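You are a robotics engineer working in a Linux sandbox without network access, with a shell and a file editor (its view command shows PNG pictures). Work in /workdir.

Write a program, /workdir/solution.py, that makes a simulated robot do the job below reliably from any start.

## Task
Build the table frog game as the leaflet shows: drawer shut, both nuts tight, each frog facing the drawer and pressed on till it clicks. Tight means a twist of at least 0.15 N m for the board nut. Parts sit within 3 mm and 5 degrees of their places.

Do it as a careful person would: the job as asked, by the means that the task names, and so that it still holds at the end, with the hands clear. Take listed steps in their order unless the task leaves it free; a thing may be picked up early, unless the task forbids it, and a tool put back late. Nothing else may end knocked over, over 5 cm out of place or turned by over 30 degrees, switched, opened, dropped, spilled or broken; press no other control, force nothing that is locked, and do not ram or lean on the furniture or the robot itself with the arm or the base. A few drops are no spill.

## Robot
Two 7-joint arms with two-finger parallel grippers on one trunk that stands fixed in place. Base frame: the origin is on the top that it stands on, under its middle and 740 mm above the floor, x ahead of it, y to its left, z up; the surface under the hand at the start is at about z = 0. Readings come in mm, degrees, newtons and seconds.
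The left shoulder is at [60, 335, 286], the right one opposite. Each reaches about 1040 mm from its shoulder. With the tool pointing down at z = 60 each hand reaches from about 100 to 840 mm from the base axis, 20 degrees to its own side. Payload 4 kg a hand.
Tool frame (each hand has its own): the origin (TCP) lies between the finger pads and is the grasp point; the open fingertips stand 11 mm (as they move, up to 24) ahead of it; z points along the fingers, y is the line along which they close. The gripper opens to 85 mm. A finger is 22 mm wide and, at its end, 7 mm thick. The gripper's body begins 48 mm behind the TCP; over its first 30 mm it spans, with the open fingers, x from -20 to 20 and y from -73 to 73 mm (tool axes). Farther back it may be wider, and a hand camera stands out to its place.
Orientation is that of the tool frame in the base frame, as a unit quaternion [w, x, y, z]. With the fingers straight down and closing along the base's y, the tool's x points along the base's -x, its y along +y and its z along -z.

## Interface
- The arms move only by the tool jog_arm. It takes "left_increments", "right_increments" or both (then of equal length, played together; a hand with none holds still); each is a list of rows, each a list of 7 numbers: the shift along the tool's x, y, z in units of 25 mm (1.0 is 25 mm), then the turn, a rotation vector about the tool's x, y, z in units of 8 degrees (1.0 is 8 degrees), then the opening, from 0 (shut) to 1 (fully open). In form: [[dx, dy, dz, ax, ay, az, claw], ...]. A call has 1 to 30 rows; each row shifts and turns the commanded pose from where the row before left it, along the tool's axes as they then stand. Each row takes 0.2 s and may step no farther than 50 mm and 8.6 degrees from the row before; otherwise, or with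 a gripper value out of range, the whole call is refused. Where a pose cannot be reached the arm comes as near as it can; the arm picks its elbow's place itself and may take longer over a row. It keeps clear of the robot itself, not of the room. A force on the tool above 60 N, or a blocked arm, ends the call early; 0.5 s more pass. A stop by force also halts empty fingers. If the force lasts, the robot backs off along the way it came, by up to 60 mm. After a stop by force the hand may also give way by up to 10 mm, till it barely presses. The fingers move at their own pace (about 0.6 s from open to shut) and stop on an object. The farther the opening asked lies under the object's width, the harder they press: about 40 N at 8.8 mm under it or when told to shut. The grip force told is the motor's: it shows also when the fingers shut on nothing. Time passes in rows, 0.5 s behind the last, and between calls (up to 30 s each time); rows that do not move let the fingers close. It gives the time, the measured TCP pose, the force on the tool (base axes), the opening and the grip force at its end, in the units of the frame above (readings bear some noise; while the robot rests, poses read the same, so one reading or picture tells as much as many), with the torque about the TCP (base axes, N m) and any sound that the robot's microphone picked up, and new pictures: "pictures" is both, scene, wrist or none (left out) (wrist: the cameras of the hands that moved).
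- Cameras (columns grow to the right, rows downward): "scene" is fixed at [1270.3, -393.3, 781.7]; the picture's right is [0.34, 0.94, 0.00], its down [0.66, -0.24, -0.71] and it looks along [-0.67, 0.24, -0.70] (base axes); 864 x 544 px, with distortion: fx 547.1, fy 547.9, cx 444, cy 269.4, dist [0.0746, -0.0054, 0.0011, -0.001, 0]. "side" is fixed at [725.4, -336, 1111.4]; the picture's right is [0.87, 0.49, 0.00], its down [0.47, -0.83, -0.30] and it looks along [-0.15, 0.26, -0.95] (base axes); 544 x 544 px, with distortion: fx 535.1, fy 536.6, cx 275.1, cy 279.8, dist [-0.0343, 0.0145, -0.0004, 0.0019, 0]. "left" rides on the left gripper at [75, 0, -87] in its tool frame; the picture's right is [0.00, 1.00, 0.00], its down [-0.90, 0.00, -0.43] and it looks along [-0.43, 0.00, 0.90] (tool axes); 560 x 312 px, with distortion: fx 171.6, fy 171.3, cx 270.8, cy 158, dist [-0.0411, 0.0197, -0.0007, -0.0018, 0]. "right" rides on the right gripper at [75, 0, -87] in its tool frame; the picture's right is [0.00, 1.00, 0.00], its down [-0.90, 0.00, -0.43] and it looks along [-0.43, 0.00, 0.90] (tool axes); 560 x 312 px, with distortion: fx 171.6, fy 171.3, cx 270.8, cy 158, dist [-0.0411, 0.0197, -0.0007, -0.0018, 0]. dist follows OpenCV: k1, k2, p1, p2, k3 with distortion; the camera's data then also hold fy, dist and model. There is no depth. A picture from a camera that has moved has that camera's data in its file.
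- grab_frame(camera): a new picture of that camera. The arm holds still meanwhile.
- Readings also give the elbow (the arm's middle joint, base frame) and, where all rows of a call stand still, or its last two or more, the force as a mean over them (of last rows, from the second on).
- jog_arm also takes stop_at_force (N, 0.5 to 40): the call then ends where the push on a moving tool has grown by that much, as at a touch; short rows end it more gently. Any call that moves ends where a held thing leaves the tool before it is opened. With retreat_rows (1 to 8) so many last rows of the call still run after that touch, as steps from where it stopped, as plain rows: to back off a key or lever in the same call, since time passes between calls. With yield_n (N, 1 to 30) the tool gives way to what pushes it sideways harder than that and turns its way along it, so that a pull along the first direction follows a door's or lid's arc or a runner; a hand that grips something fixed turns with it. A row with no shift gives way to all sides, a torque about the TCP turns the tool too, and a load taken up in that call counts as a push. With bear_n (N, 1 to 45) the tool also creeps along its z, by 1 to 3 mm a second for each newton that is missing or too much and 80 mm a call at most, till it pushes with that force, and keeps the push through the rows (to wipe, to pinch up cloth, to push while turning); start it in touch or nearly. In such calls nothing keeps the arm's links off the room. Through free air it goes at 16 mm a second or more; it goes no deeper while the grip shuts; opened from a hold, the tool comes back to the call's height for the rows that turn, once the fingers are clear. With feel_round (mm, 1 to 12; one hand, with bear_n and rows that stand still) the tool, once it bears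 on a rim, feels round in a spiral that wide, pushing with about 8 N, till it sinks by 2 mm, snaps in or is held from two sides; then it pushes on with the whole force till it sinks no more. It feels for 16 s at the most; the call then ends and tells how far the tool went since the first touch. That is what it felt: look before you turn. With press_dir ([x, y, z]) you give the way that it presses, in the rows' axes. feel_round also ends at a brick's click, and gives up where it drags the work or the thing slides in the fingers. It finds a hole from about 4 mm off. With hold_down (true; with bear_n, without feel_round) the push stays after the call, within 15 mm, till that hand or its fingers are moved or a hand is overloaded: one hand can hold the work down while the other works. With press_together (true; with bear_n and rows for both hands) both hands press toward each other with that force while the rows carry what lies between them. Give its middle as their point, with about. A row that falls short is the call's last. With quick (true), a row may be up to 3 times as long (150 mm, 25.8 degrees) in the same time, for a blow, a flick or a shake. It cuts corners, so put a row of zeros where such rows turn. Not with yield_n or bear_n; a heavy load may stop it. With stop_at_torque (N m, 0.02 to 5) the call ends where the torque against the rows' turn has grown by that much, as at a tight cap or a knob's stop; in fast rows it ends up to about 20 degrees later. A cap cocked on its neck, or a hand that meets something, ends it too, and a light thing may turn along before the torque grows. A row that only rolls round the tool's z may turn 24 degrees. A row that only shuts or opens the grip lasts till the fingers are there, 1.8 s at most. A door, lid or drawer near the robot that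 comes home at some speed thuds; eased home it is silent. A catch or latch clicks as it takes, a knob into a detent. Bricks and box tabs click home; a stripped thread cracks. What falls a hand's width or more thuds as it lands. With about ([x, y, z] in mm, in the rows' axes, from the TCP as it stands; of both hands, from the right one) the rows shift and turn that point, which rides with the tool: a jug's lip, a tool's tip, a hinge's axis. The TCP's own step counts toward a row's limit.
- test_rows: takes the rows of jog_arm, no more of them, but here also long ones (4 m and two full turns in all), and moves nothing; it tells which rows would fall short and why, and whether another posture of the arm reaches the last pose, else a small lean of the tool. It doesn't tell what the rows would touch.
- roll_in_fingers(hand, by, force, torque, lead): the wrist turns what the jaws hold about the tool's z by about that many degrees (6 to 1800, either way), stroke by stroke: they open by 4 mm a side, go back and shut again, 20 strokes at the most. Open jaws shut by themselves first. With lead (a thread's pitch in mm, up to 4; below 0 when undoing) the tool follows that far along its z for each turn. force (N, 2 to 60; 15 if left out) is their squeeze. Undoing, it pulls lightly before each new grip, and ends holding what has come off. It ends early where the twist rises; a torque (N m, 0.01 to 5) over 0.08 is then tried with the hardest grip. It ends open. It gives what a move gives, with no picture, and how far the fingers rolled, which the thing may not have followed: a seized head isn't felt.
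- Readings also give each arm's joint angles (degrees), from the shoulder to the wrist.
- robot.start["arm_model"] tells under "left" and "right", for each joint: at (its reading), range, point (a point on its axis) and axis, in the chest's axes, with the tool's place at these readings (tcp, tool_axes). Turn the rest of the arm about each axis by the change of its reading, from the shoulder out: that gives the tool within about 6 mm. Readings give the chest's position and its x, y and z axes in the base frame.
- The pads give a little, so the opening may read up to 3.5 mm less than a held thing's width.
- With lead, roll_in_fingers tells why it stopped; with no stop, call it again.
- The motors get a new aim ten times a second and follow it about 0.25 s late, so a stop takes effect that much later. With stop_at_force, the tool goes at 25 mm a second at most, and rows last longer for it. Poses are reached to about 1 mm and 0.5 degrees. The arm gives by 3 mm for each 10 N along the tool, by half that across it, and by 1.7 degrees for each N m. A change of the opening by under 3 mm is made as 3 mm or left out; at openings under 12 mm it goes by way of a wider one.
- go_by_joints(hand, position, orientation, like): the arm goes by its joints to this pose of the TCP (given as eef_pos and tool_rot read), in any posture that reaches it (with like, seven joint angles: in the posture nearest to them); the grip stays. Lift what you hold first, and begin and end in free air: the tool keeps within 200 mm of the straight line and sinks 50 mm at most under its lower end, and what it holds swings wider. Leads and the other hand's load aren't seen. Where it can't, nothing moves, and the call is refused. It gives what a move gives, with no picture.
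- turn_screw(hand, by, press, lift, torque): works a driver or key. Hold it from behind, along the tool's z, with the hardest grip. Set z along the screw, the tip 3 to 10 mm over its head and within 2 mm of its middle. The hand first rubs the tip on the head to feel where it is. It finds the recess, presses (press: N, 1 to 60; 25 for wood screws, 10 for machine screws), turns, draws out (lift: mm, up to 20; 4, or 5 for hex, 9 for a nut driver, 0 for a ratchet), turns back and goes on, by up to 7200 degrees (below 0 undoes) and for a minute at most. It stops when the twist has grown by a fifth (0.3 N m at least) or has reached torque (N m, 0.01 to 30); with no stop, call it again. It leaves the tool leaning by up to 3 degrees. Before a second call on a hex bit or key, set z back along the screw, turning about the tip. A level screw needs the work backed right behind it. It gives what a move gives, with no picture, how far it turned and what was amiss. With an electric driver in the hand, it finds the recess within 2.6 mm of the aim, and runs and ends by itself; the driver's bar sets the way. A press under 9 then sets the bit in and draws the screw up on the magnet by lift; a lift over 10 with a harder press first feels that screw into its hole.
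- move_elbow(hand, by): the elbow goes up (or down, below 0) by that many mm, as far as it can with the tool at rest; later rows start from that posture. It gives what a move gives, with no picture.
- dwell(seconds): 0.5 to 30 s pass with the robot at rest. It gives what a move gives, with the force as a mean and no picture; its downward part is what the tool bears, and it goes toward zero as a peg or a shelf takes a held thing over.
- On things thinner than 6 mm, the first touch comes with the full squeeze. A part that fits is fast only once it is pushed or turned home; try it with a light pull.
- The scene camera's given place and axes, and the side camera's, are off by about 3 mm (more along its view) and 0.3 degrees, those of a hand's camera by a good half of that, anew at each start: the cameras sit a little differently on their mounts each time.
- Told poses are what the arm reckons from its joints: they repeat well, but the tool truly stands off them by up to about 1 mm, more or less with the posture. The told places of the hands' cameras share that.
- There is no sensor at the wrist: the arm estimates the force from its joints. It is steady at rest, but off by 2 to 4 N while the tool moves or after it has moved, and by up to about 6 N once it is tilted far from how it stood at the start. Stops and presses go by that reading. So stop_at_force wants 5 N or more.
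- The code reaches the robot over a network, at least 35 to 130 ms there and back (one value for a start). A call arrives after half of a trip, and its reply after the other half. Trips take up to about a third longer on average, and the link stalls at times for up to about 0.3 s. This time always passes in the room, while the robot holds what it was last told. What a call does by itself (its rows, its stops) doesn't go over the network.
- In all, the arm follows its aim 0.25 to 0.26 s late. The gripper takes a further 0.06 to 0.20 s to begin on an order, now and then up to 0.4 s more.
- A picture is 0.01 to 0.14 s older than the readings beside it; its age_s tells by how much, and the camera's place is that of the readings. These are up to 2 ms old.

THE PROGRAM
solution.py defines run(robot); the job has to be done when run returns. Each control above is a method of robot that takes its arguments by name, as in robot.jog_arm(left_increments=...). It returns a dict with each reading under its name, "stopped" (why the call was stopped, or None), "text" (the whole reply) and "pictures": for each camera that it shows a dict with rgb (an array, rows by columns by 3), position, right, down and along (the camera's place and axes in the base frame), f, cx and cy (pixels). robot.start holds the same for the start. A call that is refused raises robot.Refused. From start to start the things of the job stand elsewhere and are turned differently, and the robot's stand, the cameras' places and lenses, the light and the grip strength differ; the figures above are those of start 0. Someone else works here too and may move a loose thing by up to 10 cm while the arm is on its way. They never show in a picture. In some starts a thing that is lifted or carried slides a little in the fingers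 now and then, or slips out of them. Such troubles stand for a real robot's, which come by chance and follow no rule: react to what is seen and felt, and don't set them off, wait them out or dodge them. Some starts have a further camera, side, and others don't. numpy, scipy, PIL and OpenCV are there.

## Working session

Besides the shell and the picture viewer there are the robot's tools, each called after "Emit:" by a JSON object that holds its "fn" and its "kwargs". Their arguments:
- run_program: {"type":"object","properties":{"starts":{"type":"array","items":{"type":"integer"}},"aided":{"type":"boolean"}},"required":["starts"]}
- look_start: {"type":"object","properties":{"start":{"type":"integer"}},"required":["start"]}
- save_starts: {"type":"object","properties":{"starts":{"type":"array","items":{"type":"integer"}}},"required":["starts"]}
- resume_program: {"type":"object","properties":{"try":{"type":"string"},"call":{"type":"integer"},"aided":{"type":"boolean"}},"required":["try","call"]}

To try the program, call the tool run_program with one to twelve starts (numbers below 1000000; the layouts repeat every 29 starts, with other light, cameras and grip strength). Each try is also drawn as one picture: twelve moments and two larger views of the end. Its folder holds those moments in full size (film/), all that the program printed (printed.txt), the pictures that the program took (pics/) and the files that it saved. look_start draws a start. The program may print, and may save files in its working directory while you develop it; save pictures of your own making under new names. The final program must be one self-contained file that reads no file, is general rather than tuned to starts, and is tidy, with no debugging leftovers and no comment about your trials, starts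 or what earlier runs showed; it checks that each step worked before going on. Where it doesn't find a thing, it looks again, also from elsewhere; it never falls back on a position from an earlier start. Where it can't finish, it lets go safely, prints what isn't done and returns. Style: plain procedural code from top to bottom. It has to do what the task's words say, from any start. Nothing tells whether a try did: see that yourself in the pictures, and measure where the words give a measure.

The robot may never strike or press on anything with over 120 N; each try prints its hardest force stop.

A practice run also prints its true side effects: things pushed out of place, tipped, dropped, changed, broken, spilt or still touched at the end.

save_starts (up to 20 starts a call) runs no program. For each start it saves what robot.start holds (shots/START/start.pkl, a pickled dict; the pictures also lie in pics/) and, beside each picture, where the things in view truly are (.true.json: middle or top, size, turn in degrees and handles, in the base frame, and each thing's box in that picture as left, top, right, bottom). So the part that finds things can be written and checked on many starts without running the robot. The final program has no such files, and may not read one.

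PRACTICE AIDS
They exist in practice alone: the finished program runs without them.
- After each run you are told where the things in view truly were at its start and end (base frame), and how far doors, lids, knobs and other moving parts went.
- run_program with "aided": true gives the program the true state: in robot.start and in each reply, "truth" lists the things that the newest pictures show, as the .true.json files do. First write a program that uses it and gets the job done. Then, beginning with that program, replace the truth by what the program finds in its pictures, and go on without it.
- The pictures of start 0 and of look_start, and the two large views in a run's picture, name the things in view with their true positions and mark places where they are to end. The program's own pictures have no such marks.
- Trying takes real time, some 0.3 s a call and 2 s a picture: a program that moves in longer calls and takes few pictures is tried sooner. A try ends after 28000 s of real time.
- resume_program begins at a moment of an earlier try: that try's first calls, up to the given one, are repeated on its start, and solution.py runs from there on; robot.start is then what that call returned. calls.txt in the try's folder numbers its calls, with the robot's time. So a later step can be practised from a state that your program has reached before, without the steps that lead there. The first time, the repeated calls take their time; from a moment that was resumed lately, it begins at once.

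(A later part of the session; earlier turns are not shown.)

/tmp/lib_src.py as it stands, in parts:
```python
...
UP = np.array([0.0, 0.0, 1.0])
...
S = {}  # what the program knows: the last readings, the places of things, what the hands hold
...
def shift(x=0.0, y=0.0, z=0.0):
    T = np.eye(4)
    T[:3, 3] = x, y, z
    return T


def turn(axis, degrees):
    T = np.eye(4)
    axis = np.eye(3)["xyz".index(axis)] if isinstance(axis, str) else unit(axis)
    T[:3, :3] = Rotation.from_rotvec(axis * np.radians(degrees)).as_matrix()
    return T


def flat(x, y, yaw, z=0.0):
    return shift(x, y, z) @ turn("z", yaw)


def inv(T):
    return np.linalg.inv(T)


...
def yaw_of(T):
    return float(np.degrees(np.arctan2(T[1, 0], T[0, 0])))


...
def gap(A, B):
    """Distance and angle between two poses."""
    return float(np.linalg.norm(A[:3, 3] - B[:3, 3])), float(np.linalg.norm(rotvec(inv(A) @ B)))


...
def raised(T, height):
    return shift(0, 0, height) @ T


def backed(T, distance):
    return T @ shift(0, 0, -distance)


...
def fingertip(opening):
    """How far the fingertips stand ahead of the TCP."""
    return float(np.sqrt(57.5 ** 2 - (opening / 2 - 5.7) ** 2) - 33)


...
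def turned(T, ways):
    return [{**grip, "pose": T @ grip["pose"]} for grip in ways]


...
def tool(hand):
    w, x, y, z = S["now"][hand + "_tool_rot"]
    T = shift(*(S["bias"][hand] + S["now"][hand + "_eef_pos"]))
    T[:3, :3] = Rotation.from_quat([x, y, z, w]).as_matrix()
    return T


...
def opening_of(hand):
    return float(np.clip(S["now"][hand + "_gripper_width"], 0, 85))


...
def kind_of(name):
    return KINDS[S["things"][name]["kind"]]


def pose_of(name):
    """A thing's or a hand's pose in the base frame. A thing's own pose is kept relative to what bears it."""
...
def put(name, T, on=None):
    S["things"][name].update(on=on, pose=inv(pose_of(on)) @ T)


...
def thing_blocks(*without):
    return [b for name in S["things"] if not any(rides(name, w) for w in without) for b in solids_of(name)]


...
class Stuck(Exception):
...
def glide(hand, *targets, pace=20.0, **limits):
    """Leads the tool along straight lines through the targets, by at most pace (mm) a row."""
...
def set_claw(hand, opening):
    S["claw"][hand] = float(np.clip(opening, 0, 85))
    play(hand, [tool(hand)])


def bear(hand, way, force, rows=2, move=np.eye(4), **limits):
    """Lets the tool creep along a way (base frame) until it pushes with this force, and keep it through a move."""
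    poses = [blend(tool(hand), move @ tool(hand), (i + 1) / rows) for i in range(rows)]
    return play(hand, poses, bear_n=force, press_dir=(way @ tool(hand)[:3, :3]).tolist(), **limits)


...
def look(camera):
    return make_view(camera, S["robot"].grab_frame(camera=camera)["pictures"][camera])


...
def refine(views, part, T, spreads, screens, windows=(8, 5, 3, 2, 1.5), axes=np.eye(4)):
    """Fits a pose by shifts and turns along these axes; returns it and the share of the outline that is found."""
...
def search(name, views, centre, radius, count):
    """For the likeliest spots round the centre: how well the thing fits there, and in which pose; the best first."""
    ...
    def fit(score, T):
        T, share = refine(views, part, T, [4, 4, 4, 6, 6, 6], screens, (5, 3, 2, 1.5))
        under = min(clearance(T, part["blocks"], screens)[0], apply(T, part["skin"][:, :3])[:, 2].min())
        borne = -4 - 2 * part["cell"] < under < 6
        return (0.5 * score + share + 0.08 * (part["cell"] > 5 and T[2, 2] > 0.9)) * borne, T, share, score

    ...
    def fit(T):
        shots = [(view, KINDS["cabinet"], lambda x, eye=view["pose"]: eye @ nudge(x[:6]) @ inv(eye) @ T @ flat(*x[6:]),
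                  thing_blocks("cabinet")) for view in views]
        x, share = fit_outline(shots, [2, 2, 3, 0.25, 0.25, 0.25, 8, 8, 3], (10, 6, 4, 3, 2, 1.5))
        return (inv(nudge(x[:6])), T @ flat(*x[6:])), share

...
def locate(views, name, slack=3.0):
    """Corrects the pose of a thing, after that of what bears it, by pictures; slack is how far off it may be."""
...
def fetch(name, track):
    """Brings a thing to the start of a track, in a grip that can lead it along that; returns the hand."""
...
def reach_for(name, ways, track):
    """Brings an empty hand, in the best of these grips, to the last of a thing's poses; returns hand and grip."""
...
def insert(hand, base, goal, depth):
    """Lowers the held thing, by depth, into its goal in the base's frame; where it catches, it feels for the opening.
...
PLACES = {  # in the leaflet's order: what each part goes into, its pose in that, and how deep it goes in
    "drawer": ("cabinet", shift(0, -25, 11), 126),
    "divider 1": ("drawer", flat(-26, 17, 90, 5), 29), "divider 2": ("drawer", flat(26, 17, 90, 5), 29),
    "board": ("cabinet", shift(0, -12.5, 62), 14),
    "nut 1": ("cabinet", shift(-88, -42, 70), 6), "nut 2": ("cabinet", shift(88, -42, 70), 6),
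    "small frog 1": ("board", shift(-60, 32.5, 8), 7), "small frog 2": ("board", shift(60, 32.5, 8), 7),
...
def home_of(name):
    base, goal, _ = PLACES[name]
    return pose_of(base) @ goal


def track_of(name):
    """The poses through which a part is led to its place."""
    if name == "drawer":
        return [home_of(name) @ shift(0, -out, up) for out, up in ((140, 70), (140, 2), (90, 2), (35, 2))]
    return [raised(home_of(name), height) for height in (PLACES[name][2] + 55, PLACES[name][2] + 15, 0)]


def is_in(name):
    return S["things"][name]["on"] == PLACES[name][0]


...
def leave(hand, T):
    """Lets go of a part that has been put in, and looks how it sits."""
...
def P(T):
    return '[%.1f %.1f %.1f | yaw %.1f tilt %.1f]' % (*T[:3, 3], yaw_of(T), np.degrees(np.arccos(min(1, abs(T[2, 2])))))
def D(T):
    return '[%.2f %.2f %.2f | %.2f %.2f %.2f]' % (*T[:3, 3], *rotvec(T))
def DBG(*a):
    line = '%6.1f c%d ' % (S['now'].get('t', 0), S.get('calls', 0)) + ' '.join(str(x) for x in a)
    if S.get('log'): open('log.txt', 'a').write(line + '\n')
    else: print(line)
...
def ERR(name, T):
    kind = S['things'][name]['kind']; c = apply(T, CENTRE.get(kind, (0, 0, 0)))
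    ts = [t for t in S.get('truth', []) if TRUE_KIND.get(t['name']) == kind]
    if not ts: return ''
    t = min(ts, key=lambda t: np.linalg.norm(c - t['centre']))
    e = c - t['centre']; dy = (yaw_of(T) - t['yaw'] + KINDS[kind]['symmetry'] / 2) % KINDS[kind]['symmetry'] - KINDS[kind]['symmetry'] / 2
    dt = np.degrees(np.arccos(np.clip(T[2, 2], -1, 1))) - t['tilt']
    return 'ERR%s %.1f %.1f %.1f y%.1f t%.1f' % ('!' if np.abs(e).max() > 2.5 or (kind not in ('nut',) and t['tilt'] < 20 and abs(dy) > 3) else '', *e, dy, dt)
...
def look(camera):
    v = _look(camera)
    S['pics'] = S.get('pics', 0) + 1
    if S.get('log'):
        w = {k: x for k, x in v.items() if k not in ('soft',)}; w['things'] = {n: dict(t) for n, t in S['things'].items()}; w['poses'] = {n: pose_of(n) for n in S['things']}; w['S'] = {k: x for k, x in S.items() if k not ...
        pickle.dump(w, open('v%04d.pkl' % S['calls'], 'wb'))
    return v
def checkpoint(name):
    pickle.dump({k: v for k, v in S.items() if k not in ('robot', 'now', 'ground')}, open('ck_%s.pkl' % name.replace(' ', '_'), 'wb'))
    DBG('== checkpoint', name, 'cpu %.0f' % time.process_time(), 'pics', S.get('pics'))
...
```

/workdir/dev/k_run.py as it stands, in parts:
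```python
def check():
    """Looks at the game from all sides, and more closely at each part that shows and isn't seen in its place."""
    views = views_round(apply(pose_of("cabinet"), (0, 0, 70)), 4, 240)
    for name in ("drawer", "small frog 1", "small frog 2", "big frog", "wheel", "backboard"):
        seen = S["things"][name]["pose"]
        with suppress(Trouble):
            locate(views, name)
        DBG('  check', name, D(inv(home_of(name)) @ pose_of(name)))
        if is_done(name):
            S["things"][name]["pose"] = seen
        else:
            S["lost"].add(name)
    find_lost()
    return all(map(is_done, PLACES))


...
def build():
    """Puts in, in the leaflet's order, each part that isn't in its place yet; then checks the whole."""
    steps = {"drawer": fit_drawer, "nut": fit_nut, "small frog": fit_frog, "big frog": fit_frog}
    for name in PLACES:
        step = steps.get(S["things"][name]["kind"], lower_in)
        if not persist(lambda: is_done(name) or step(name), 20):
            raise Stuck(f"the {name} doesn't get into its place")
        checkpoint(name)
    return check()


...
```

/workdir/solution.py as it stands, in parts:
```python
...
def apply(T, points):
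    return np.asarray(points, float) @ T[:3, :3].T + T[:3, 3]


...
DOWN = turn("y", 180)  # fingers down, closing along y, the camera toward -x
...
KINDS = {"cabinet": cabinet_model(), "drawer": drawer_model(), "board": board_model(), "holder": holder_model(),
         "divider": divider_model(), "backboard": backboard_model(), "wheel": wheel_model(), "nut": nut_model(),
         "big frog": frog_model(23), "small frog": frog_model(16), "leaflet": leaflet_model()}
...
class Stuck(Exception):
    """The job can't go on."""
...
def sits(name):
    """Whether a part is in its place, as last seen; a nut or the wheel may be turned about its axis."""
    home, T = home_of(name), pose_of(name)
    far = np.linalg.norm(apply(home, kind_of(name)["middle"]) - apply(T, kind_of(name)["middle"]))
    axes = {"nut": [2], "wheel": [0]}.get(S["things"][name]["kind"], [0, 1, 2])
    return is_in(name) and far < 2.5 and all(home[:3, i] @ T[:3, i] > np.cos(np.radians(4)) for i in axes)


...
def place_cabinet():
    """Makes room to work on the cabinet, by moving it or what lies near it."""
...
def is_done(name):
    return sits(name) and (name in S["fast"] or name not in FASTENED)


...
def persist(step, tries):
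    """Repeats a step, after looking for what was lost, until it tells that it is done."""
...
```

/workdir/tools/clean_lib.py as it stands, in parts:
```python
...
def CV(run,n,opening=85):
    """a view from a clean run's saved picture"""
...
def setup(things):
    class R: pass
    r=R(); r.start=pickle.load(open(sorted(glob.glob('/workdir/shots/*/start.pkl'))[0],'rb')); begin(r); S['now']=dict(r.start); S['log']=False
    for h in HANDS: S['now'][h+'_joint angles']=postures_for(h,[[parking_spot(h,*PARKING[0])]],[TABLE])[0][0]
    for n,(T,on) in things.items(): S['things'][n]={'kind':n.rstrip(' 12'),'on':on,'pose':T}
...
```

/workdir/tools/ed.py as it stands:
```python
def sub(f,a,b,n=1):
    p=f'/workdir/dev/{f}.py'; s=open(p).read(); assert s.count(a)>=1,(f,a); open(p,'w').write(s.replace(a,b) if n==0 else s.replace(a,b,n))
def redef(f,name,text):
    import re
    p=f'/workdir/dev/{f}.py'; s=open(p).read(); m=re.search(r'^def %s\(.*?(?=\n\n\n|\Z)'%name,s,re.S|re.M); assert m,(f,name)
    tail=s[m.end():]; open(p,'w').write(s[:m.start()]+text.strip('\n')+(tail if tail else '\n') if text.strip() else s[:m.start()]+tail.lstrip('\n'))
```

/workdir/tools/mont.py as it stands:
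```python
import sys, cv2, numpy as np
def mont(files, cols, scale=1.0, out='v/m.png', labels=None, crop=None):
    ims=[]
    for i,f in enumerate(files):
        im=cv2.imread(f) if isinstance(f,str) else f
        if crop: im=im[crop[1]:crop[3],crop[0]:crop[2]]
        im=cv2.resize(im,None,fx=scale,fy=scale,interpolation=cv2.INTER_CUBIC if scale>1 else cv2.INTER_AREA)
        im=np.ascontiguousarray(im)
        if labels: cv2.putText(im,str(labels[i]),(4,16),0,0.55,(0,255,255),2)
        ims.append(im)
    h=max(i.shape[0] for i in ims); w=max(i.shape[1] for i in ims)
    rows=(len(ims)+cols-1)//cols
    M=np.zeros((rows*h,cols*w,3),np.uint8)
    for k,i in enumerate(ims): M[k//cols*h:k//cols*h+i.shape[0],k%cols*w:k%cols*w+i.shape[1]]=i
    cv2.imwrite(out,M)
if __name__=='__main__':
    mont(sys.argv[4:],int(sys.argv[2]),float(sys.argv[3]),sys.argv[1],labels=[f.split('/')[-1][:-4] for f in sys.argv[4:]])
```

```bash
cd /workdir && cp -r dev bak/dev_031 && cat tools/ed.py tools/build.py && cat > /tmp/e1.py <<'E'
exec(open('/workdir/tools/ed.py').read())
redef('j_job','fit_frog','''def heading(hand, name):
    """By how many degrees a frog between the fingers is seen to be turned from the front."""
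    views = [look(hand)]
    with suppress(Trouble):
        locate(views, PLACES[name][0], 1)
    T, screens = pose_of(name), thing_blocks(name)
    fits = [refine(views, kind_of(name), T @ turn("z", yaw), [1, 1, 1, 1, 1, 6], screens, (4, 3, 2, 1.5), T)
            for yaw in (0, -5, 5, -10, 10)]
    T, share = max(fits, key=lambda fit: fit[1])
    DBG('  heading', '%.2f' % share, D(inv(home_of(name)) @ T), ERR(name, T))
    return yaw_of(inv(home_of(name)) @ T)


def press_frog(name):
    """Takes a frog that stands on its peg by its body, turns it to the front and presses it on."""
    askew = yaw_of(inv(home_of(name)) @ pose_of(name))
    taken = home_of(name) @ turn("z", askew)
    hand, _ = reach_for(name, kind_of(name)["presses"], [taken @ turn("z", -np.clip(askew, -50, 50)), taken])
    set_claw(hand, 0)
    held = opening_of(hand) > 0.7 * kind_of(name)["presses"][0]["width"]
    for _ in range(4 if held else 0):
        home, by = home_of(name), -np.clip(askew, -50, 50)
        glide(hand, home @ turn("z", by) @ inv(home) @ tool(hand), stop_at_torque=0.3)
        put(name, home @ turn("z", askew + by), PLACES[name][0])
        askew = heading(hand, name)
        if not 1.5 < abs(askew) < 15:
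            break
    for force in (20, 30, 38, 45, 45):
        if held and not S["clicks"] and abs(askew) < 3:
            bear(hand, -UP, force, 8)
            DBG('  pressed', force, (inv(home_of(name)) @ tool(hand) @ shift(0, 0, fingertip(opening_of(hand))))[:3, 3], S["now"][hand + "_ft_force"], opening_of(hand))
    set_claw(hand, kind_of(name)["presses"][0]["gape"])
    glide(hand, backed(tool(hand), 70), pace=15)


def fit_frog(name):
    """Sets a frog on its peg and, once it is seen there, presses it on; one that has clicked can't be turned."""
    base, goal, depth = PLACES[name]
    if name not in S["fast"]:
        S["clicks"] = 0
        if is_in(name) and gap(pose_of(name), home_of(name))[0] < 3:
            press_frog(name)
        else:
            hand = fetch(name, track_of(name))
            S["clicks"] = 0
            insert(hand, base, raised(goal, 2), depth - 2)
            leave(hand, home_of(name))
        if S["clicks"]:
            S["fast"].add(name)
    S["lost"].add(name)
''')
E
sed -n 1,5p /tmp/e1.py >/dev/null
```

```text
def sub(f,a,b,n=1):
    p=f'/workdir/dev/{f}.py'; s=open(p).read(); assert s.count(a)>=1,(f,a); open(p,'w').write(s.replace(a,b) if n==0 else s.replace(a,b,n))
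def redef(f,name,text):
    import re
    p=f'/workdir/dev/{f}.py'; s=open(p).read(); m=re.search(r'^def %s\(.*?(?=\n\n\n|\Z)'%name,s,re.S|re.M); assert m,(f,name)
    tail=s[m.end():]; open(p,'w').write(s[:m.start()]+text.strip('\n')+(tail if tail else '\n') if text.strip() else s[:m.start()]+tail.lstrip('\n'))
import sys,glob,re,os
LIB=['a_math','b_kin','c_shapes','c_parts','d_edges','e_space','f_move','g_see','h_find','i_handle','j_job','k_run']
def source(*tails):
    return ''.join(open(f'/workdir/dev/{f}.py').read() for f in LIB+list(tails) if os.path.exists(f'/workdir/dev/{f}.py'))
def clean():
    lines=[l for l in source().split('\n') if not l.strip().startswith(('DBG(','checkpoint(','true_report('))]
    s='\n'.join(lines).replace('dev_begin(','begin(')
    compile(s,'solution.py','exec'); assert 'DBG' not in s
    return s
if __name__=='__main__':
    open('/workdir/solution.py','w').write(clean() if sys.argv[1:]==['clean'] else source(*sys.argv[1:]))
```

```bash
cd /workdir && cat > /tmp/e1.py <<'E'
exec(open('/workdir/tools/ed.py').read())
redef('j_job','fit_frog','''def heading(hand, name):
    """By how many degrees a frog between the fingers is seen to be turned from the front."""
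    views = [look(hand)]
    with suppress(Trouble):
        locate(views, PLACES[name][0], 1)
    T, screens = pose_of(name), thing_blocks(name)
    fits = [refine(views, kind_of(name), T @ turn("z", yaw), [1, 1, 1, 1, 1, 6], screens, (4, 3, 2, 1.5), T)
            for yaw in (0, -5, 5, -10, 10)]
    T, share = max(fits, key=lambda fit: fit[1])
    DBG('  heading', '%.2f' % share, D(inv(home_of(name)) @ T), ERR(name, T))
    return yaw_of(inv(home_of(name)) @ T)


def press_frog(name):
    """Takes a frog that stands on its peg by its body, turns it till it is seen to face the front and presses it on."""
    ways, askew = kind_of(name)["presses"], yaw_of(inv(home_of(name)) @ pose_of(name))
    taken = home_of(name) @ turn("z", askew)
    hand, _ = reach_for(name, ways, [taken @ turn("z", -np.clip(askew, -50, 50)), taken])
    set_claw(hand, 0)
    held = opening_of(hand) > 0.7 * ways[0]["width"]
    DBG('  body', '%.1f' % askew, opening_of(hand))
    for _ in range(4 if held else 0):
        home, by = home_of(name), -np.clip(askew, -50, 50)
        glide(hand, home @ turn("z", by) @ inv(home) @ tool(hand), stop_at_torque=0.3)
        put(name, home @ turn("z", askew + by), PLACES[name][0])
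        askew = heading(hand, name)
        if not 1.5 < abs(askew) < 15:
            break
    for force in (20, 30, 38, 45, 45):
        if held and not S["clicks"] and abs(askew) < 3:
            bear(hand, -UP, force, 8)
            DBG('  pressed', force, (inv(home_of(name)) @ tool(hand) @ shift(0, 0, fingertip(opening_of(hand))))[:3, 3], S["now"][hand + "_ft_force"], opening_of(hand))
    set_claw(hand, ways[0]["gape"])
    glide(hand, backed(tool(hand), 70), pace=15)


def fit_frog(name):
    """Sets a frog on its peg and, once it is seen there, presses it on; one that has clicked can't be turned."""
    base, goal, depth = PLACES[name]
    if name not in S["fast"] and is_in(name) and gap(pose_of(name), home_of(name))[0] < 3:
        press_frog(name)
    elif name not in S["fast"]:
        hand = fetch(name, track_of(name))
        S["clicks"] = 0
        insert(hand, base, raised(goal, 2), depth - 2)
        leave(hand, home_of(name))
    if S["clicks"]:
        S["fast"].add(name)
    S["lost"].add(name)
''')
sub('j_job','''    return is_in(name) and far < 2.5 and all(home[:3, i] @ T[:3, i] > np.cos(np.radians(4)) for i in axes)''',
'''    least = np.cos(np.radians(5 if name in S["fast"] else 4))
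    return is_in(name) and far < 2.5 and all(home[:3, i] @ T[:3, i] > least for i in axes)''')
E
python3 /tmp/e1.py && cat > dev/x_frog.py <<'E'


_press_frog = press_frog
def true_yaw(name):
    c = apply(pose_of(name), (0, 0, 22)); ts = [t for t in S.get('truth', []) if 'brass frog' in t['name']]; cab = [t for t in S.get('truth', []) if 'hole board' in t['name']]
    if not ts or not cab: return 'none'
    t = min(ts, key=lambda t: np.linalg.norm(c - t['centre']))
    return '%.0f' % ((t['yaw'] - cab[0]['yaw'] + 180) % 360 - 180)
def press_frog(name):
    if name not in S.setdefault('tested', set()):
        S['tested'].add(name)
        for k, (half, off) in enumerate(((0, 0), (0, 2.5), (1, -2.5), (1, 1.5), (0, -1.5))):
            ways = kind_of(name)['presses'][3 * half:3 * half + 3]
            try:
                hand, grip = reach_for(name, turned(shift(off), ways), [home_of(name)])
            except Trouble as t:
                DBG('EXP no way', half); continue
            look(hand); before = true_yaw(name)
            set_claw(hand, 0)
            put(name, home_of(name), 'board')
            a = heading(hand, name); after = true_yaw(name)
            home = home_of(name)
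            glide(hand, home @ turn('z', -a) @ inv(home) @ tool(hand), stop_at_torque=0.3)
            b = heading(hand, name)
            DBG('EXP', name, 'half', half, 'off', off, 'true', before, '->', after, 'seen %.1f' % a, '| turned: true', true_yaw(name), 'seen %.1f' % b, 'lean %.0f' % gap(grip @ inv(DOWN), turn('z', yaw_of(grip @ inv(DOWN))))[1])
            set_claw(hand, ways[0]['gape'])
            glide(hand, backed(tool(hand), 70), pace=15)
        return
    _press_frog(name)
    look('left'); DBG('EXP end', name, true_yaw(name), S['clicks'])


def build():
    persist(lambda: place_cabinet() or True, 4)
    for name in ('board', 'small frog 1', 'big frog'):
        step = fit_frog if 'frog' in name else lower_in
        if not persist(lambda: is_done(name) or step(name), 7):
            raise Stuck(f"the {name} doesn't get into its place")
        checkpoint(name)
    return True
E
python3 tools/build.py x_dbg x_frog && python3 -c "compile(open('solution.py').read(),'s','exec')" && python3 - <<'E'
exec(open('/workdir/tools/lib.py').read())
for g in KINDS['small frog']['presses']: print(apply(g['pose'],(75,0,-87)), g['cost'])
E
```

```text
[ -0.   -75.   125.09] 0.0
[ -0.   -94.59 107.27] 1.7760000000000002
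[ -0.   -52.13 138.46] 1.7760000000000002
[  0.    75.   125.09] 0.0
[  0.    94.59 107.27] 1.7760000000000002
[  0.    52.13 138.46] 1.7760000000000002
```

Emit:
{"fn": "run_program", "kwargs": {"starts": [58,37,43,49,55,60], "aided": true}}

```text
start 58: the program ran to its end; ended at 1322 s after 547 calls; force stops 0; side effects: none; picture: runs/033_start58/film.png
truly, at the start (base frame, mm): frog game cabinet middle [471.0, 63.0, 40.0], turned 19.0 degrees; lane drawer middle [917.0, -156.0, 19.0], turned -53.0 degrees; lane divider middle [668.0, 13.0, 26.0], turned -22.0 degrees; lane divider middle [687.0, 59.0, 26.0], turned -22.0 degrees; painted backboard middle [706.0, 105.0, 74.0], turned -22.0 degrees; hole board middle [212.0, 103.0, 19.0], turned -12.0 degrees; mill wheel middle [561.0, -141.0, 13.0], turned -63.0 degrees; board nut middle [308.0, -33.0, 7.0], turned 28.0 degrees; board nut middle [346.0, -221.0, 7.0], turned 62.0 degrees; big brass frog middle [409.0, -207.0, 19.0], turned 114.0 degrees; small brass frog middle [408.0, -121.0, 14.0], turned -92.0 degrees; small brass frog middle [175.0, -116.0, 14.0], turned -78.0 degrees; leaflet middle [434.0, 321.0, 133.0], turned 4.0 degrees
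truly, at the end (base frame, mm): frog game cabinet middle [426.0, -77.0, 40.0], turned -179.0 degrees; lane drawer middle [917.0, -156.0, 19.0], turned -53.0 degrees; lane divider middle [668.0, 13.0, 26.0], turned -22.0 degrees; lane divider middle [687.0, 59.0, 26.0], turned -22.0 degrees; painted backboard middle [706.0, 105.0, 74.0], turned -22.0 degrees; hole board middle [426.0, -64.0, 81.0], turned -179.0 degrees; mill wheel middle [561.0, -141.0, 13.0], turned -63.0 degrees; board nut middle [308.0, -33.0, 7.0], turned 28.0 degrees; board nut middle [346.0, -221.0, 7.0], turned 62.0 degrees; big brass frog middle [426.0, -95.0, 98.0], turned -178.0 degrees; small brass frog middle [486.0, -95.0, 92.0], turned -179.0 degrees; small brass frog middle [175.0, -116.0, 14.0], turned -78.0 degrees; leaflet middle [434.0, 321.0, 133.0], turned 4.0 degrees
the small frog 1 slipped out of the fingers
the small frog 1 slipped out of the fingers
the fingers didn't get hold of the board
the cabinet isn't where it was
the cabinet isn't where it was
the cabinet isn't where it was
the small frog 1 isn't where it was
the big frog has moved
The game is built.

start 37: the program ran to its end; ended at 905 s after 409 calls; force stops 0; side effects: none; picture: runs/033_start37/film.png
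truly, at the start (base frame, mm): frog game cabinet middle [508.0, 67.0, 40.0], turned -7.0 degrees; lane drawer middle [866.0, -4.0, 19.0], turned 147.0 degrees; lane divider middle [620.0, -202.0, 26.0], turned 5.0 degrees; lane divider middle [616.0, -152.0, 26.0], turned 5.0 degrees; painted backboard middle [612.0, -102.0, 74.0], turned 5.0 degrees; hole board middle [295.0, 42.0, 19.0], turned 0.0 degrees; mill wheel middle [467.0, -159.0, 13.0], turned -170.0 degrees; board nut middle [148.0, 7.0, 7.0], turned -123.0 degrees; board nut middle [113.0, 121.0, 7.0], turned -168.0 degrees; big brass frog middle [300.0, -122.0, 19.0], turned -140.0 degrees; small brass frog middle [179.0, -109.0, 14.0], turned 16.0 degrees; small brass frog middle [480.0, -58.0, 14.0], turned 69.0 degrees; leaflet middle [430.0, 296.0, 133.0], turned -3.0 degrees; board holder middle [616.0, -152.0, 11.0], turned 5.0 degrees
truly, at the end (base frame, mm): frog game cabinet middle [475.0, 76.0, 40.0], turned 90.0 degrees; lane drawer middle [866.0, -4.0, 19.0], turned 147.0 degrees; lane divider middle [620.0, -202.0, 26.0], turned 5.0 degrees; lane divider middle [616.0, -152.0, 26.0], turned 5.0 degrees; painted backboard middle [612.0, -102.0, 74.0], turned 5.0 degrees; hole board middle [487.0, 76.0, 81.0], turned 90.0 degrees; mill wheel middle [467.0, -159.0, 13.0], turned -170.0 degrees; board nut middle [148.0, 7.0, 7.0], turned -123.0 degrees; board nut middle [113.0, 121.0, 7.0], turned -168.0 degrees; big brass frog middle [456.0, 76.0, 98.0], turned 90.0 degrees; small brass frog middle [179.0, -109.0, 14.0], turned 16.0 degrees; small brass frog middle [456.0, 16.0, 92.0], turned 86.0 degrees; leaflet middle [430.0, 296.0, 133.0], turned -3.0 degrees
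the big frog has moved
The game is built.

start 43: the program ran to its end; ended at 859 s after 396 calls; force stops 0; side effects: none; picture: runs/033_start43/film.png
truly, at the start (base frame, mm): frog game cabinet middle [420.0, 46.0, 40.0], turned 169.0 degrees; lane drawer middle [877.0, -147.0, 19.0], turned 5.0 degrees; lane divider middle [647.0, -192.0, 26.0], turned -18.0 degrees; lane divider middle [662.0, -144.0, 26.0], turned -18.0 degrees; painted backboard middle [677.0, -96.0, 74.0], turned -18.0 degrees; hole board middle [178.0, -40.0, 19.0], turned -18.0 degrees; mill wheel middle [539.0, -94.0, 13.0], turned -62.0 degrees; board nut middle [231.0, 149.0, 7.0], turned 103.0 degrees; board nut middle [35.0, 186.0, 7.0], turned 37.0 degrees; big brass frog middle [279.0, -212.0, 19.0], turned 10.0 degrees; small brass frog middle [68.0, -230.0, 14.0], turned 31.0 degrees; small brass frog middle [261.0, -339.0, 14.0], turned 177.0 degrees; leaflet middle [410.0, 290.0, 133.0], turned 0.0 degrees; board holder middle [662.0, -144.0, 11.0], turned -18.0 degrees
truly, at the end (base frame, mm): frog game cabinet middle [400.0, -101.0, 40.0], turned -180.0 degrees; lane drawer middle [877.0, -147.0, 19.0], turned 5.0 degrees; lane divider middle [647.0, -192.0, 26.0], turned -18.0 degrees; lane divider middle [662.0, -144.0, 26.0], turned -18.0 degrees; painted backboard middle [677.0, -96.0, 74.0], turned -18.0 degrees; hole board middle [401.0, -88.0, 81.0], turned -180.0 degrees; mill wheel middle [539.0, -94.0, 13.0], turned -62.0 degrees; board nut middle [231.0, 149.0, 7.0], turned 103.0 degrees; board nut middle [35.0, 186.0, 7.0], turned 37.0 degrees; big brass frog middle [401.0, -119.0, 98.0], turned -179.0 degrees; small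 brass frog middle [68.0, -230.0, 14.0], turned 31.0 degrees; small brass frog middle [461.0, -119.0, 92.0], turned -178.0 degrees; leaflet middle [410.0, 290.0, 133.0], turned 0.0 degrees
the big frog has moved
The game is built.

start 49: the program ran to its end; ended at 740 s after 338 calls; force stops 0; side effects: none; picture: runs/033_start49/film.png
truly, at the start (base frame, mm): frog game cabinet middle [417.0, -17.0, 40.0], turned 14.0 degrees; lane drawer middle [898.0, -73.0, 19.0], turned -103.0 degrees; lane divider middle [680.0, 4.0, 26.0], turned -27.0 degrees; lane divider middle [703.0, 48.0, 26.0], turned -27.0 degrees; painted backboard middle [726.0, 93.0, 74.0], turned -27.0 degrees; hole board middle [195.0, 42.0, 19.0], turned 0.0 degrees; mill wheel middle [109.0, -76.0, 13.0], turned -66.0 degrees; board nut middle [6.0, -153.0, 7.0], turned -72.0 degrees; board nut middle [169.0, 216.0, 7.0], turned 118.0 degrees; big brass frog middle [237.0, -151.0, 19.0], turned -39.0 degrees; small brass frog middle [148.0, -273.0, 14.0], turned -60.0 degrees; small brass frog middle [85.0, -171.0, 14.0], turned 173.0 degrees; leaflet middle [435.0, 324.0, 133.0], turned -9.0 degrees; board holder middle [703.0, 48.0, 11.0], turned -27.0 degrees
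truly, at the end (base frame, mm): frog game cabinet middle [417.0, -17.0, 40.0], turned 14.0 degrees; lane drawer middle [898.0, -73.0, 19.0], turned -103.0 degrees; lane divider middle [680.0, 4.0, 26.0], turned -27.0 degrees; lane divider middle [703.0, 48.0, 26.0], turned -27.0 degrees; painted backboard middle [726.0, 93.0, 74.0], turned -27.0 degrees; hole board middle [419.0, -29.0, 81.0], turned 14.0 degrees; mill wheel middle [109.0, -76.0, 13.0], turned -66.0 degrees; board nut middle [6.0, -153.0, 7.0], turned -72.0 degrees; board nut middle [169.0, 216.0, 7.0], turned 118.0 degrees; big brass frog middle [412.0, 1.0, 98.0], turned 15.0 degrees; small brass frog middle [353.0, -13.0, 92.0], turned 15.0 degrees; small brass frog middle [85.0, -171.0, 14.0], turned 173.0 degrees; leaflet middle [435.0, 324.0, 133.0], turned -9.0 degrees
The game is built.

start 55: the program ran to its end; ended at 794 s after 361 calls; force stops 0; side effects: none; picture: runs/033_start55/film.png
truly, at the start (base frame, mm): frog game cabinet middle [531.0, 27.0, 40.0], turned -3.0 degrees; lane drawer middle [965.0, -143.0, 19.0], turned 169.0 degrees; lane divider middle [666.0, -242.0, 26.0], turned -30.0 degrees; lane divider middle [691.0, -199.0, 26.0], turned -30.0 degrees; painted backboard middle [716.0, -156.0, 74.0], turned -30.0 degrees; hole board middle [291.0, 54.0, 19.0], turned -5.0 degrees; mill wheel middle [131.0, -93.0, 13.0], turned -138.0 degrees; board nut middle [371.0, -131.0, 7.0], turned -154.0 degrees; board nut middle [159.0, -2.0, 7.0], turned 72.0 degrees; big brass frog middle [221.0, -113.0, 19.0], turned -20.0 degrees; small brass frog middle [386.0, -229.0, 14.0], turned -121.0 degrees; small brass frog middle [313.0, -192.0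, 14.0], turned -47.0 degrees; leaflet middle [410.0, 267.0, 133.0], turned -4.0 degrees; board holder middle [691.0, -199.0, 11.0], turned -30.0 degrees
truly, at the end (base frame, mm): frog game cabinet middle [499.0, 26.0, 40.0], turned 90.0 degrees; lane drawer middle [965.0, -143.0, 19.0], turned 169.0 degrees; lane divider middle [666.0, -242.0, 26.0], turned -30.0 degrees; lane divider middle [691.0, -199.0, 26.0], turned -30.0 degrees; painted backboard middle [716.0, -156.0, 74.0], turned -30.0 degrees; hole board middle [512.0, 25.0, 81.0], turned 91.0 degrees; mill wheel middle [131.0, -93.0, 13.0], turned -138.0 degrees; board nut middle [371.0, -131.0, 7.0], turned -154.0 degrees; board nut middle [159.0, -2.0, 7.0], turned 72.0 degrees; big brass frog middle [481.0, 25.0, 98.0], turned 92.0 degrees; small brass frog middle [481.0, -35.0, 92.0], turned 91.0 degrees; small brass frog middle [313.0, -192.0, 14.0], turned -47.0 degrees; leaflet middle [410.0, 267.0, 133.0], turned -4.0 degrees
The game is built.

start 60: the program ran to its end; ended at 1153 s after 492 calls; force stops 0; side effects: none; picture: runs/033_start60/film.png
truly, at the start (base frame, mm): frog game cabinet middle [474.0, 35.0, 40.0], turned 180.0 degrees; lane drawer middle [907.0, -101.0, 19.0], turned 166.0 degrees; lane divider middle [666.0, -101.0, 26.0], turned -11.0 degrees; lane divider middle [675.0, -52.0, 26.0], turned -11.0 degrees; painted backboard middle [684.0, -3.0, 74.0], turned -11.0 degrees; hole board middle [209.0, 20.0, 19.0], turned 89.0 degrees; mill wheel middle [545.0, -284.0, 13.0], turned -64.0 degrees; board nut middle [66.0, 70.0, 7.0], turned 96.0 degrees; board nut middle [66.0, -167.0, 7.0], turned 21.0 degrees; big brass frog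 middle [266.0, -274.0, 19.0], turned 151.0 degrees; small brass frog middle [399.0, -84.0, 14.0], turned -161.0 degrees; small brass frog middle [-11.0, -110.0, 14.0], turned -155.0 degrees; leaflet middle [518.0, 271.0, 133.0], turned 10.0 degrees; board holder middle [675.0, -52.0, 11.0], turned -11.0 degrees
truly, at the end (base frame, mm): frog game cabinet middle [402.0, -1.0, 40.0], turned 0.0 degrees; lane drawer middle [907.0, -101.0, 19.0], turned 166.0 degrees; lane divider middle [666.0, -101.0, 26.0], turned -11.0 degrees; lane divider middle [675.0, -52.0, 26.0], turned -11.0 degrees; painted backboard middle [684.0, -3.0, 74.0], turned -11.0 degrees; hole board middle [402.0, -12.0, 81.0], turned 0.0 degrees; mill wheel middle [545.0, -284.0, 13.0], turned -64.0 degrees; board nut middle [66.0, 70.0, 7.0], turned 96.0 degrees; board nut middle [66.0, -167.0, 7.0], turned 21.0 degrees; big brass frog middle [402.0, 18.0, 98.0], turned 1.0 degrees; small brass frog middle [342.0, 19.0, 92.0], turned 0.0 degrees; small brass frog middle [-11.0, -110.0, 14.0], turned -155.0 degrees
the small frog 1 slipped out of the fingers
the small frog 1 isn't where it was
the big frog slipped out of the fingers
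the big frog isn't where it was
the big frog has moved
The game is built.
```

```bash
cd /workdir && for f in runs/033_*/log.txt; do echo $f; grep -E "EXP|  body" $f | cut -c14-130 | sed 's/EXP //; s/small frog 1/S/; s/big frog/B/'; done; grep -E "heading|body|pressed|frog 1|heard" runs/033_start37/log.txt | tail -12 | cut -c1-160
```

```text
runs/033_start37/log.txt
XP S half 0 off 0 true 0 -> 0 seen 2.5 | turned: true -2 seen -3.8 lean 0
XP S half 0 off 2.5 true -2 -> -3 seen -3.2 | turned: true 0 seen 5.6 lean 0
XP S half 1 off -2.5 true 0 -> 1 seen 11.0 | turned: true -10 seen 3.5 lean 0
XP S half 1 off 1.5 true -10 -> -7 seen -3.6 | turned: true -4 seen 9.3 lean 0
XP S half 0 off -1.5 true -3 -> -3 seen -2.7 | turned: true 0 seen -0.1 lean 0
 body 0.4 25.1
XP end S -4 1
XP B half 0 off 0 true 0 -> 0 seen 3.3 | turned: true -3 seen -2.7 lean 0
XP B half 0 off 2.5 true -3 -> -6 seen -0.3 | turned: true -5 seen 0.1 lean 0
XP B half 1 off -2.5 true -5 -> -4 seen -2.4 | turned: true -2 seen 6.0 lean 0
XP B half 1 off 1.5 true -2 -> -4 seen 6.6 | turned: true -10 seen 1.9 lean 0
XP B half 0 off -1.5 true -10 -> -11 seen -9.8 | turned: true -1 seen -1.3 lean 0
 body -0.4 35.6
XP end B -4 0
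 body -3.1 35.6
XP end B 0 1
runs/033_start43/log.txt
XP S half 0 off 0 true -1 -> 0 seen 1.2 | turned: true -1 seen 0.3 lean 0
XP S half 0 off 2.5 true -1 -> -3 seen 2.6 | turned: true -6 seen -4.1 lean 0
XP S half 1 off -2.5 true -6 -> -5 seen 9.6 | turned: true -15 seen 9.3 lean 0
XP S half 1 off 1.5 true -15 -> -6 seen -8.5 | turned: true 2 seen 1.1 lean 0
XP S half 0 off -1.5 true 4 -> 4 seen 3.7 | turned: true 1 seen 1.7 lean 0
 body -0.7 25.2
XP end S 1 1
XP B half 0 off 0 true -1 -> -1 seen -0.7 | turned: true 0 seen -1.0 lean 0
XP B half 0 off 2.5 true 0 -> -1 seen -1.1 | turned: true 0 seen -0.9 lean 0
XP B half 1 off -2.5 true 0 -> 1 seen 0.3 | turned: true 1 seen -0.4 lean 0
XP B half 1 off 1.5 true 1 -> 1 seen 2.9 | turned: true -1 seen -0.2 lean 0
XP B half 0 off -1.5 true -1 -> -1 seen -2.5 | turned: true 1 seen 1.6 lean 0
 body 1.6 35.5
XP end B 1 1
runs/033_start49/log.txt
XP S half 0 off 0 true 0 -> 0 seen -0.3 | turned: true 0 seen -0.3 lean 0
XP S half 0 off 2.5 true 0 -> 0 seen 4.9 | turned: true -5 seen -4.8 lean 0
XP S half 1 off -2.5 true -5 -> -4 seen 9.5 | turned: true -13 seen 4.9 lean 0
XP S half 1 off 1.5 true -13 -> -12 seen 8.3 | turned: true -21 seen 9.4 lean 0
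XP S half 0 off -1.5 true -21 -> -15 seen -10.8 | turned: true -4 seen -3.5 lean 0
 body -3.4 25.1
XP end S 2 1
XP B half 0 off 0 true 0 -> 0 seen 2.4 | turned: true -3 seen -3.6 lean 0
XP B half 0 off 2.5 true -3 -> -3 seen -1.4 | turned: true -2 seen -1.7 lean 0
XP B half 1 off -2.5 true -2 -> -2 seen -3.8 | turned: true 1 seen 1.6 lean 0
XP B half 1 off 1.5 true 1 -> 1 seen 2.1 | turned: true -1 seen -0.6 lean 0
XP B half 0 off -1.5 true -1 -> -1 seen -1.4 | turned: true 0 seen 0.7 lean 0
 body 0.5 35.6
XP end B 1 1
runs/033_start55/log.txt
XP S half 0 off 0 true 0 -> 1 seen 5.5 | turned: true -5 seen -0.8 lean 0
XP S half 0 off 2.5 true -5 -> -6 seen -5.1 | turned: true -1 seen -0.7 lean 0
XP S half 1 off -2.5 true -1 -> 3 seen 0.8 | turned: true 2 seen 0.2 lean 0
XP S half 1 off 1.5 true 2 -> 1 seen -1.5 | turned: true 2 seen 0.4 lean 0
XP S half 0 off -1.5 true 2 -> 3 seen 7.1 | turned: true -3 seen 0.1 lean 0
 body -3.2 25.3
XP end S 0 1
XP B half 0 off 0 true 0 -> -1 seen -2.4 | turned: true 1 seen 1.7 lean 0
XP B half 0 off 2.5 true 1 -> 0 seen 1.0 | turned: true -1 seen -0.4 lean 0
XP B half 1 off -2.5 true 0 -> 0 seen -1.3 | turned: true 1 seen 1.0 lean 0
XP B half 1 off 1.5 true 1 -> 1 seen 2.9 | turned: true -2 seen -1.1 lean 0
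XP B half 0 off -1.5 true -2 -> -2 seen -0.8 | turned: true -1 seen -0.4 lean 0
 body -0.2 35.5
XP end B 1 1
runs/033_start58/log.txt
XP S half 0 off 0 true 0 -> -1 seen 2.0 | turned: true -3 seen 1.9 lean 0
XP S half 0 off 2.5 true -3 -> -3 seen -1.3 | turned: true -2 seen -3.4 lean 0
XP S half 1 off -2.5 true -2 -> -1 seen 5.0 | turned: true -6 seen -5.5 lean 0
XP S half 1 off 1.5 true -5 -> -6 seen -6.4 | turned: true 1 seen -11.8 lean 0
XP S half 0 off -1.5 true 1 -> 2 seen 0.0 | turned: true 2 seen 2.5 lean 0
 body 1.6 25.2
XP end S 1 1
XP B half 0 off 0 true -1 -> -1 seen -0.2 | turned: true -1 seen -2.7 lean 0
XP B half 0 off 2.5 true -1 -> -1 seen -1.3 | turned: true 1 seen -2.3 lean 0
XP B half 1 off -2.5 true 1 -> 2 seen -6.8 | turned: true 9 seen 3.8 lean 0
XP B half 1 off 1.5 true 9 -> 8 seen 0.1 | turned: true 8 seen -13.3 lean 0
XP B half 0 off -1.5 true 8 -> 8 seen 4.3 | turned: true 3 seen -1.9 lean 0
 body 3.8 35.6
XP end B 1 1
runs/033_start60/log.txt
XP S half 0 off 0 true 0 -> 0 seen 0.3 | turned: true 0 seen -0.3 lean 0
XP S half 0 off 2.5 true 0 -> -1 seen -9.1 | turned: true 8 seen 8.0 lean 0
XP S half 1 off -2.5 true 7 -> 5 seen 0.4 | turned: true 5 seen 1.3 lean 0
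XP S half 1 off 1.5 true 4 -> 3 seen 10.0 | turned: true -7 seen -8.8 lean 0
XP S half 0 off -1.5 true -6 -> -5 seen -1.8 | turned: true -3 seen 6.3 lean 0
 body -2.6 25.2
XP end S 0 1
XP B half 0 off 0 true -1 -> 0 seen -2.5 | turned: true 2 seen 0.4 lean 0
XP B half 0 off 2.5 true 2 -> 0 seen 5.3 | turned: true -5 seen 0.0 lean 0
XP B half 1 off -2.5 true -6 -> -5 seen -8.0 | turned: true 3 seen 1.0 lean 0
XP B half 1 off 1.5 true 2 -> 1 seen 0.3 | turned: true 1 seen 0.2 lean 0
XP B half 0 off -1.5 true 1 -> 1 seen -1.4 | turned: true 2 seen 5.5 lean 0
 body 1.3 35.7
XP end B 1 1
 786.1 c353   heading 0.70 [0.34 0.98 0.45 | 0.19 0.06 -9.77] ERR -0.6 -0.8 0.9 y0.7 t0.3
 787.5 c355   heading 0.74 [0.36 0.79 0.44 | 0.02 0.34 -1.26] ERR -1.2 -1.5 0.9 y-0.7 t0.4
 825.9 c368   body -0.4 35.6
 826.6 c370   heading 0.63 [0.23 1.04 0.16 | 0.42 -0.05 3.60] ERR! -1.3 -1.3 0.6 y4.1 t0.7
 827.6 c372   heading 0.65 [0.10 0.93 0.14 | 0.27 -0.13 -1.67] ERR -1.0 -1.7 0.9 y1.8 t0.7
 828.7 c374   heading 0.67 [0.25 1.06 -0.00 | 0.37 -0.05 1.60] ERR! -1.0 -1.5 0.6 y4.1 t0.7
 829.7 c376   heading 0.64 [0.40 0.86 0.30 | 0.16 0.07 -4.45] ERR -1.2 -1.3 0.8 y-1.0 t0.5
 868.4 c390   body -3.1 35.6
 869.2 c392   heading 0.70 [0.39 1.05 0.05 | 0.50 -0.01 -0.89] ERR -1.0 -1.3 0.4 y-0.5 t0.7
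 871.6 c393   pressed 20 [ 0.38 -1.16 12.74] [-5.8, 4.6, 20.0] 35.6
 871.6 c394     <jog_arm> {'bear_n': 30, 'press_dir': [-7.999864002311962e-06, 0.0019999660005779905, 0.9999980000339996]} heard: snap
 873.8 c394   pressed 30 [ 0.23 -1.32 10.64] [-8.8, 5.9, 28.8] 35.6
```

```bash
cd /workdir && cat > /tmp/f4.py <<'E'
import glob,re,numpy as np
rows=[]
for f in sorted(glob.glob('runs/02[2-9]_*/log.txt')+glob.glob('runs/030_*/log.txt')):
    L=open(f).read().split('\n'); est={}
    for i,l in enumerate(L):
        if '  body' in l:
            a=float(l.split()[3])
            pre=[x for x in L[max(0,i-12):i] if re.search('locate .*frog.*ERR',x)]
            post=[x for x in L[i:i+25] if re.search('locate .*frog.*ERR',x)]
            if not pre or not post or not any('pressed' in x for x in L[i:i+6]): continue
            g=lambda x:float(re.search(r' y(-?[\d.]+) t',x).group(1)); d=lambda x:float(re.search(r'\| \S+ \S+ (\S+)\]',x).group(1))
            sh=float(re.search(r'frog(?: \d)? (0\.\d+)',pre[-1]).group(1)); nv=re.search(r'(\d) ERR',pre[-1]).group(1)
            before=a-g(pre[-1]); after=d(post[0])-g(post[0])
            rows.append((a,before,after,g(pre[-1]),sh,int(nv),f.split('/')[1],l.split()[1],'big' in pre[-1]))
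A=np.array([r[:6] for r in rows]); print(len(A),'rms seen %.2f true before %.2f after %.2f meas err %.2f'%tuple(np.sqrt((A[:,:4]**2).mean(0))))
print('slope true~seen',np.polyfit(A[:,0],A[:,1],1)); res=A[:,2]-(A[:,1]-A[:,0]); print('unexplained rms',res.std(), np.sort(np.abs(res))[-6:])
for r in rows:
    if abs(r[2])>2 or abs(r[0])>2.5: print(np.round(r[:6],1),r[6:])
E
python3 /tmp/f4.py
```

```text
124 rms seen 1.01 true before 0.90 after 1.02 meas err 0.74
slope true~seen [0.63249796 0.16118745]
unexplained rms 0.7992493877175694 [1.83 1.85 1.86 1.92 1.96 2.89]
[ 3.3  3.6  0.6 -0.3  0.8  2. ] ('023_start6', 'c508', True)
[ 0.2 -0.6 -2.6  0.8  0.8  2. ] ('025_start13', 'c560', False)
[-0.3  0.6  2.6 -0.9  0.6  2. ] ('028_start29', 'c553', True)
[-1.4 -0.5  2.4 -0.9  0.9  2. ] ('029_start34', 'c392', False)
[-1.8 -3.  -3.2  1.2  0.7  2. ] ('029_start37', 'c600', True)
[-0.1  0.2  3.2 -0.3  0.8  2. ] ('029_start43', 'c366', False)
[-1.1 -0.7  2.3 -0.4  0.8  2. ] ('029_start43', 'c433', False)
[-2.8 -2.5  0.4 -0.3  0.8  2. ] ('030_start46', 'c481', False)
[-3.1 -0.5  2.4 -2.6  0.6  2. ] ('030_start49', 'c333', False)
[-2.1 -1.4  2.6 -0.7  0.8  2. ] ('030_start55', 'c365', False)
```

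```bash
cd /workdir && awk '{c=substr($2,2)+0} c>=350&&c<=380' runs/029_start43/log.txt | cut -c1-150; cat > /tmp/f5.py <<'E'
exec(open('/workdir/tools/clean_lib.py').read())
R='31_58'
setup({}); S.update(pickle.load(open('/tmp/f1.pkl','rb')))
put('cabinet',flat(475.2,96.6,-16,-1.3))
for pr,op in (((503,),41),((508,510),85),((503,),41),((525,527),85)):
    vs=[CV(R,c,op) for c in pr]
    try: locate(vs,'small frog 2')
    except Trouble as t: print(t)
    print(pr,'home',P(home_of('small frog 2')),'frog',P(pose_of('small frog 2')),'tool',P(vs[0]['tool']))
print(P(CV(R,500)['tool']))
E
python3 /tmp/f5.py
```

```text
1142.8 c350   held small frog 1 0.78 [0.06 -0.54 -2.65 | -0.68 -0.17 0.35] 1 ERR 0.0 0.9 1.9 y-0.0 t0.2
1142.8 c350   inserted [-0.55 -0.08 -0.01 | -0.41 -0.07 0.20] [-0.3, -1.3, 2.5]
1145.5 c353   locate cabinet 0.94 [-0.10 0.09 -0.04 | 0.09 0.04 -0.02]  1 ERR -0.5 0.6 1.0 y0.6 t0.0
1145.5 c353   locate board 0.92 [-0.01 -0.04 -0.08 | -0.05 -0.08 0.03]  1 ERR -0.3 0.6 0.7 y-0.2 t0.2
1145.5 c353   locate small frog 1 0.80 [-0.26 0.35 0.45 | -1.02 0.06 1.04] others 0.65 1 ERR -0.2 0.3 0.3 y0.8 t0.8
1145.5 c353   left small frog 1 [-0.26 0.35 0.45 | -1.02 0.06 1.04]
1164.3 c360   locate cabinet 0.89 [-1.07 0.11 -0.01 | -0.03 0.01 -0.02]  2 ERR 0.6 0.5 1.0 y0.6 t0.0
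1164.3 c360   locate board 0.91 [0.00 0.03 0.07 | -0.07 0.04 0.04]  2 ERR 0.7 0.3 0.8 y-0.2 t0.1
1164.3 c360   locate small frog 1 0.82 [-0.01 -0.08 0.99 | 1.22 0.06 -1.15] others 0.61 2 ERR 0.9 0.6 1.3 y-0.3 t0.3
1182.1 c366   body -0.1 [0.34 -0.07 -0.73 | -0.06 0.04 -0.15] 25.2
1185.0 c368   pressed 20 [ 0.01 -0.39 14.24] [-4.7, -3.2, 20.7] 25.2
1185.0 c369     <jog_arm> {'bear_n': 30, 'press_dir': [-1.9977724836806477e-06, -0.002826848064408186, 0.999996004455033]} heard: snap
1187.2 c369   pressed 30 [ 0.58 -0.53 10.24] [-8.3, -1.6, 30.6] 25.2
1207.2 c377   locate cabinet 0.87 [-0.03 0.06 -0.16 | 0.01 -0.00 0.01]  2 ERR 0.6 0.4 0.9 y0.6 t0.0
1207.2 c377   locate board 0.91 [0.05 0.02 -0.02 | -0.06 0.04 -0.00]  2 ERR 0.7 0.3 0.6 y-0.2 t0.1
1207.2 c377   locate small frog 1 0.81 [-0.06 0.16 0.22 | 0.37 0.04 2.19] others 0.57 2 ERR 0.6 0.7 0.9 y-1.0 t0.5
1207.2 c377 == checkpoint small frog 1 cpu 111 pics 112
1207.2 c377 fetch small frog 2 28 0 []
1207.2 c377 stopover small frog 2 [311.8 102.1 8.0 | yaw -88.2 tilt 30.0]
1207.2 c377 pick small frog 2 ('small frog 2', 'left', 104) 25 [67.3 -251.0 18.2 | yaw 29.9 tilt 78.8] [69.3 -233.2 31.5 | yaw 82.8 tilt 33.2]
   0.0 c0   locate cabinet 0.90 [-0.80 0.29 -0.16 | -0.09 0.00 0.03]  1 
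   0.0 c0   locate board 0.91 [0.08 0.07 -0.11 | -0.09 0.15 -0.14]  1 
   0.0 c0   locate small frog 2 0.69 [-0.15 -0.07 0.37 | -0.61 0.26 1.65] others 0.58 1 
(503,) home [537.9 99.8 68.2 | yaw -16.1 tilt 0.2] frog [537.7 99.8 68.6 | yaw -14.5 tilt 0.9] tool [538.6 101.7 165.8 | yaw -106.8 tilt 1.0]
   0.0 c0   locate cabinet 0.78 [0.52 -0.10 -0.02 | 0.00 0.01 0.09]  2 
   0.0 c0   locate board 0.82 [0.09 0.21 -0.02 | 0.60 -0.06 -0.02]  2 
   0.0 c0   locate small frog 2 0.64 [-0.07 1.04 0.78 | 0.77 -0.05 0.47] others 0.51 2 
(508, 510) home [538.5 99.7 68.5 | yaw -16.0 tilt 0.4] frog [538.5 100.7 69.7 | yaw -13.9 tilt 0.7] tool [529.1 85.1 146.6 | yaw 59.9 tilt 10.1]
   0.0 c0   locate cabinet 0.91 [-0.65 -0.11 0.19 | 0.01 -0.02 0.02]  1 
   0.0 c0   locate board 0.91 [0.02 0.01 -0.13 | -0.58 0.07 -0.09]  1 
   0.0 c0   locate small frog 2 0.69 [-0.02 -1.18 0.13 | -0.49 0.16 -1.14] others 0.57 1 
(503,) home [537.9 99.8 68.2 | yaw -16.1 tilt 0.2] frog [537.6 99.7 69.5 | yaw -15.1 tilt 0.7] tool [538.6 101.7 165.8 | yaw -106.8 tilt 1.0]
   0.0 c0   locate cabinet 0.75 [0.81 -0.22 -0.23 | 0.06 0.03 0.03]  2 
   0.0 c0   locate board 0.79 [0.07 0.11 0.17 | 0.46 -0.03 0.03]  2 
   0.0 c0   locate small frog 2 0.68 [-0.25 1.16 -1.14 | 0.82 0.12 -6.85] others 0.55 2 
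(525, 527) home [538.7 99.4 68.4 | yaw -16.1 tilt 0.4] frog [538.5 100.4 68.6 | yaw -21.9 tilt 1.1] tool [528.9 85.1 146.5 | yaw 59.8 tilt 10.1]
[538.1 100.6 97.4 | yaw -106.8 tilt 1.0]
```

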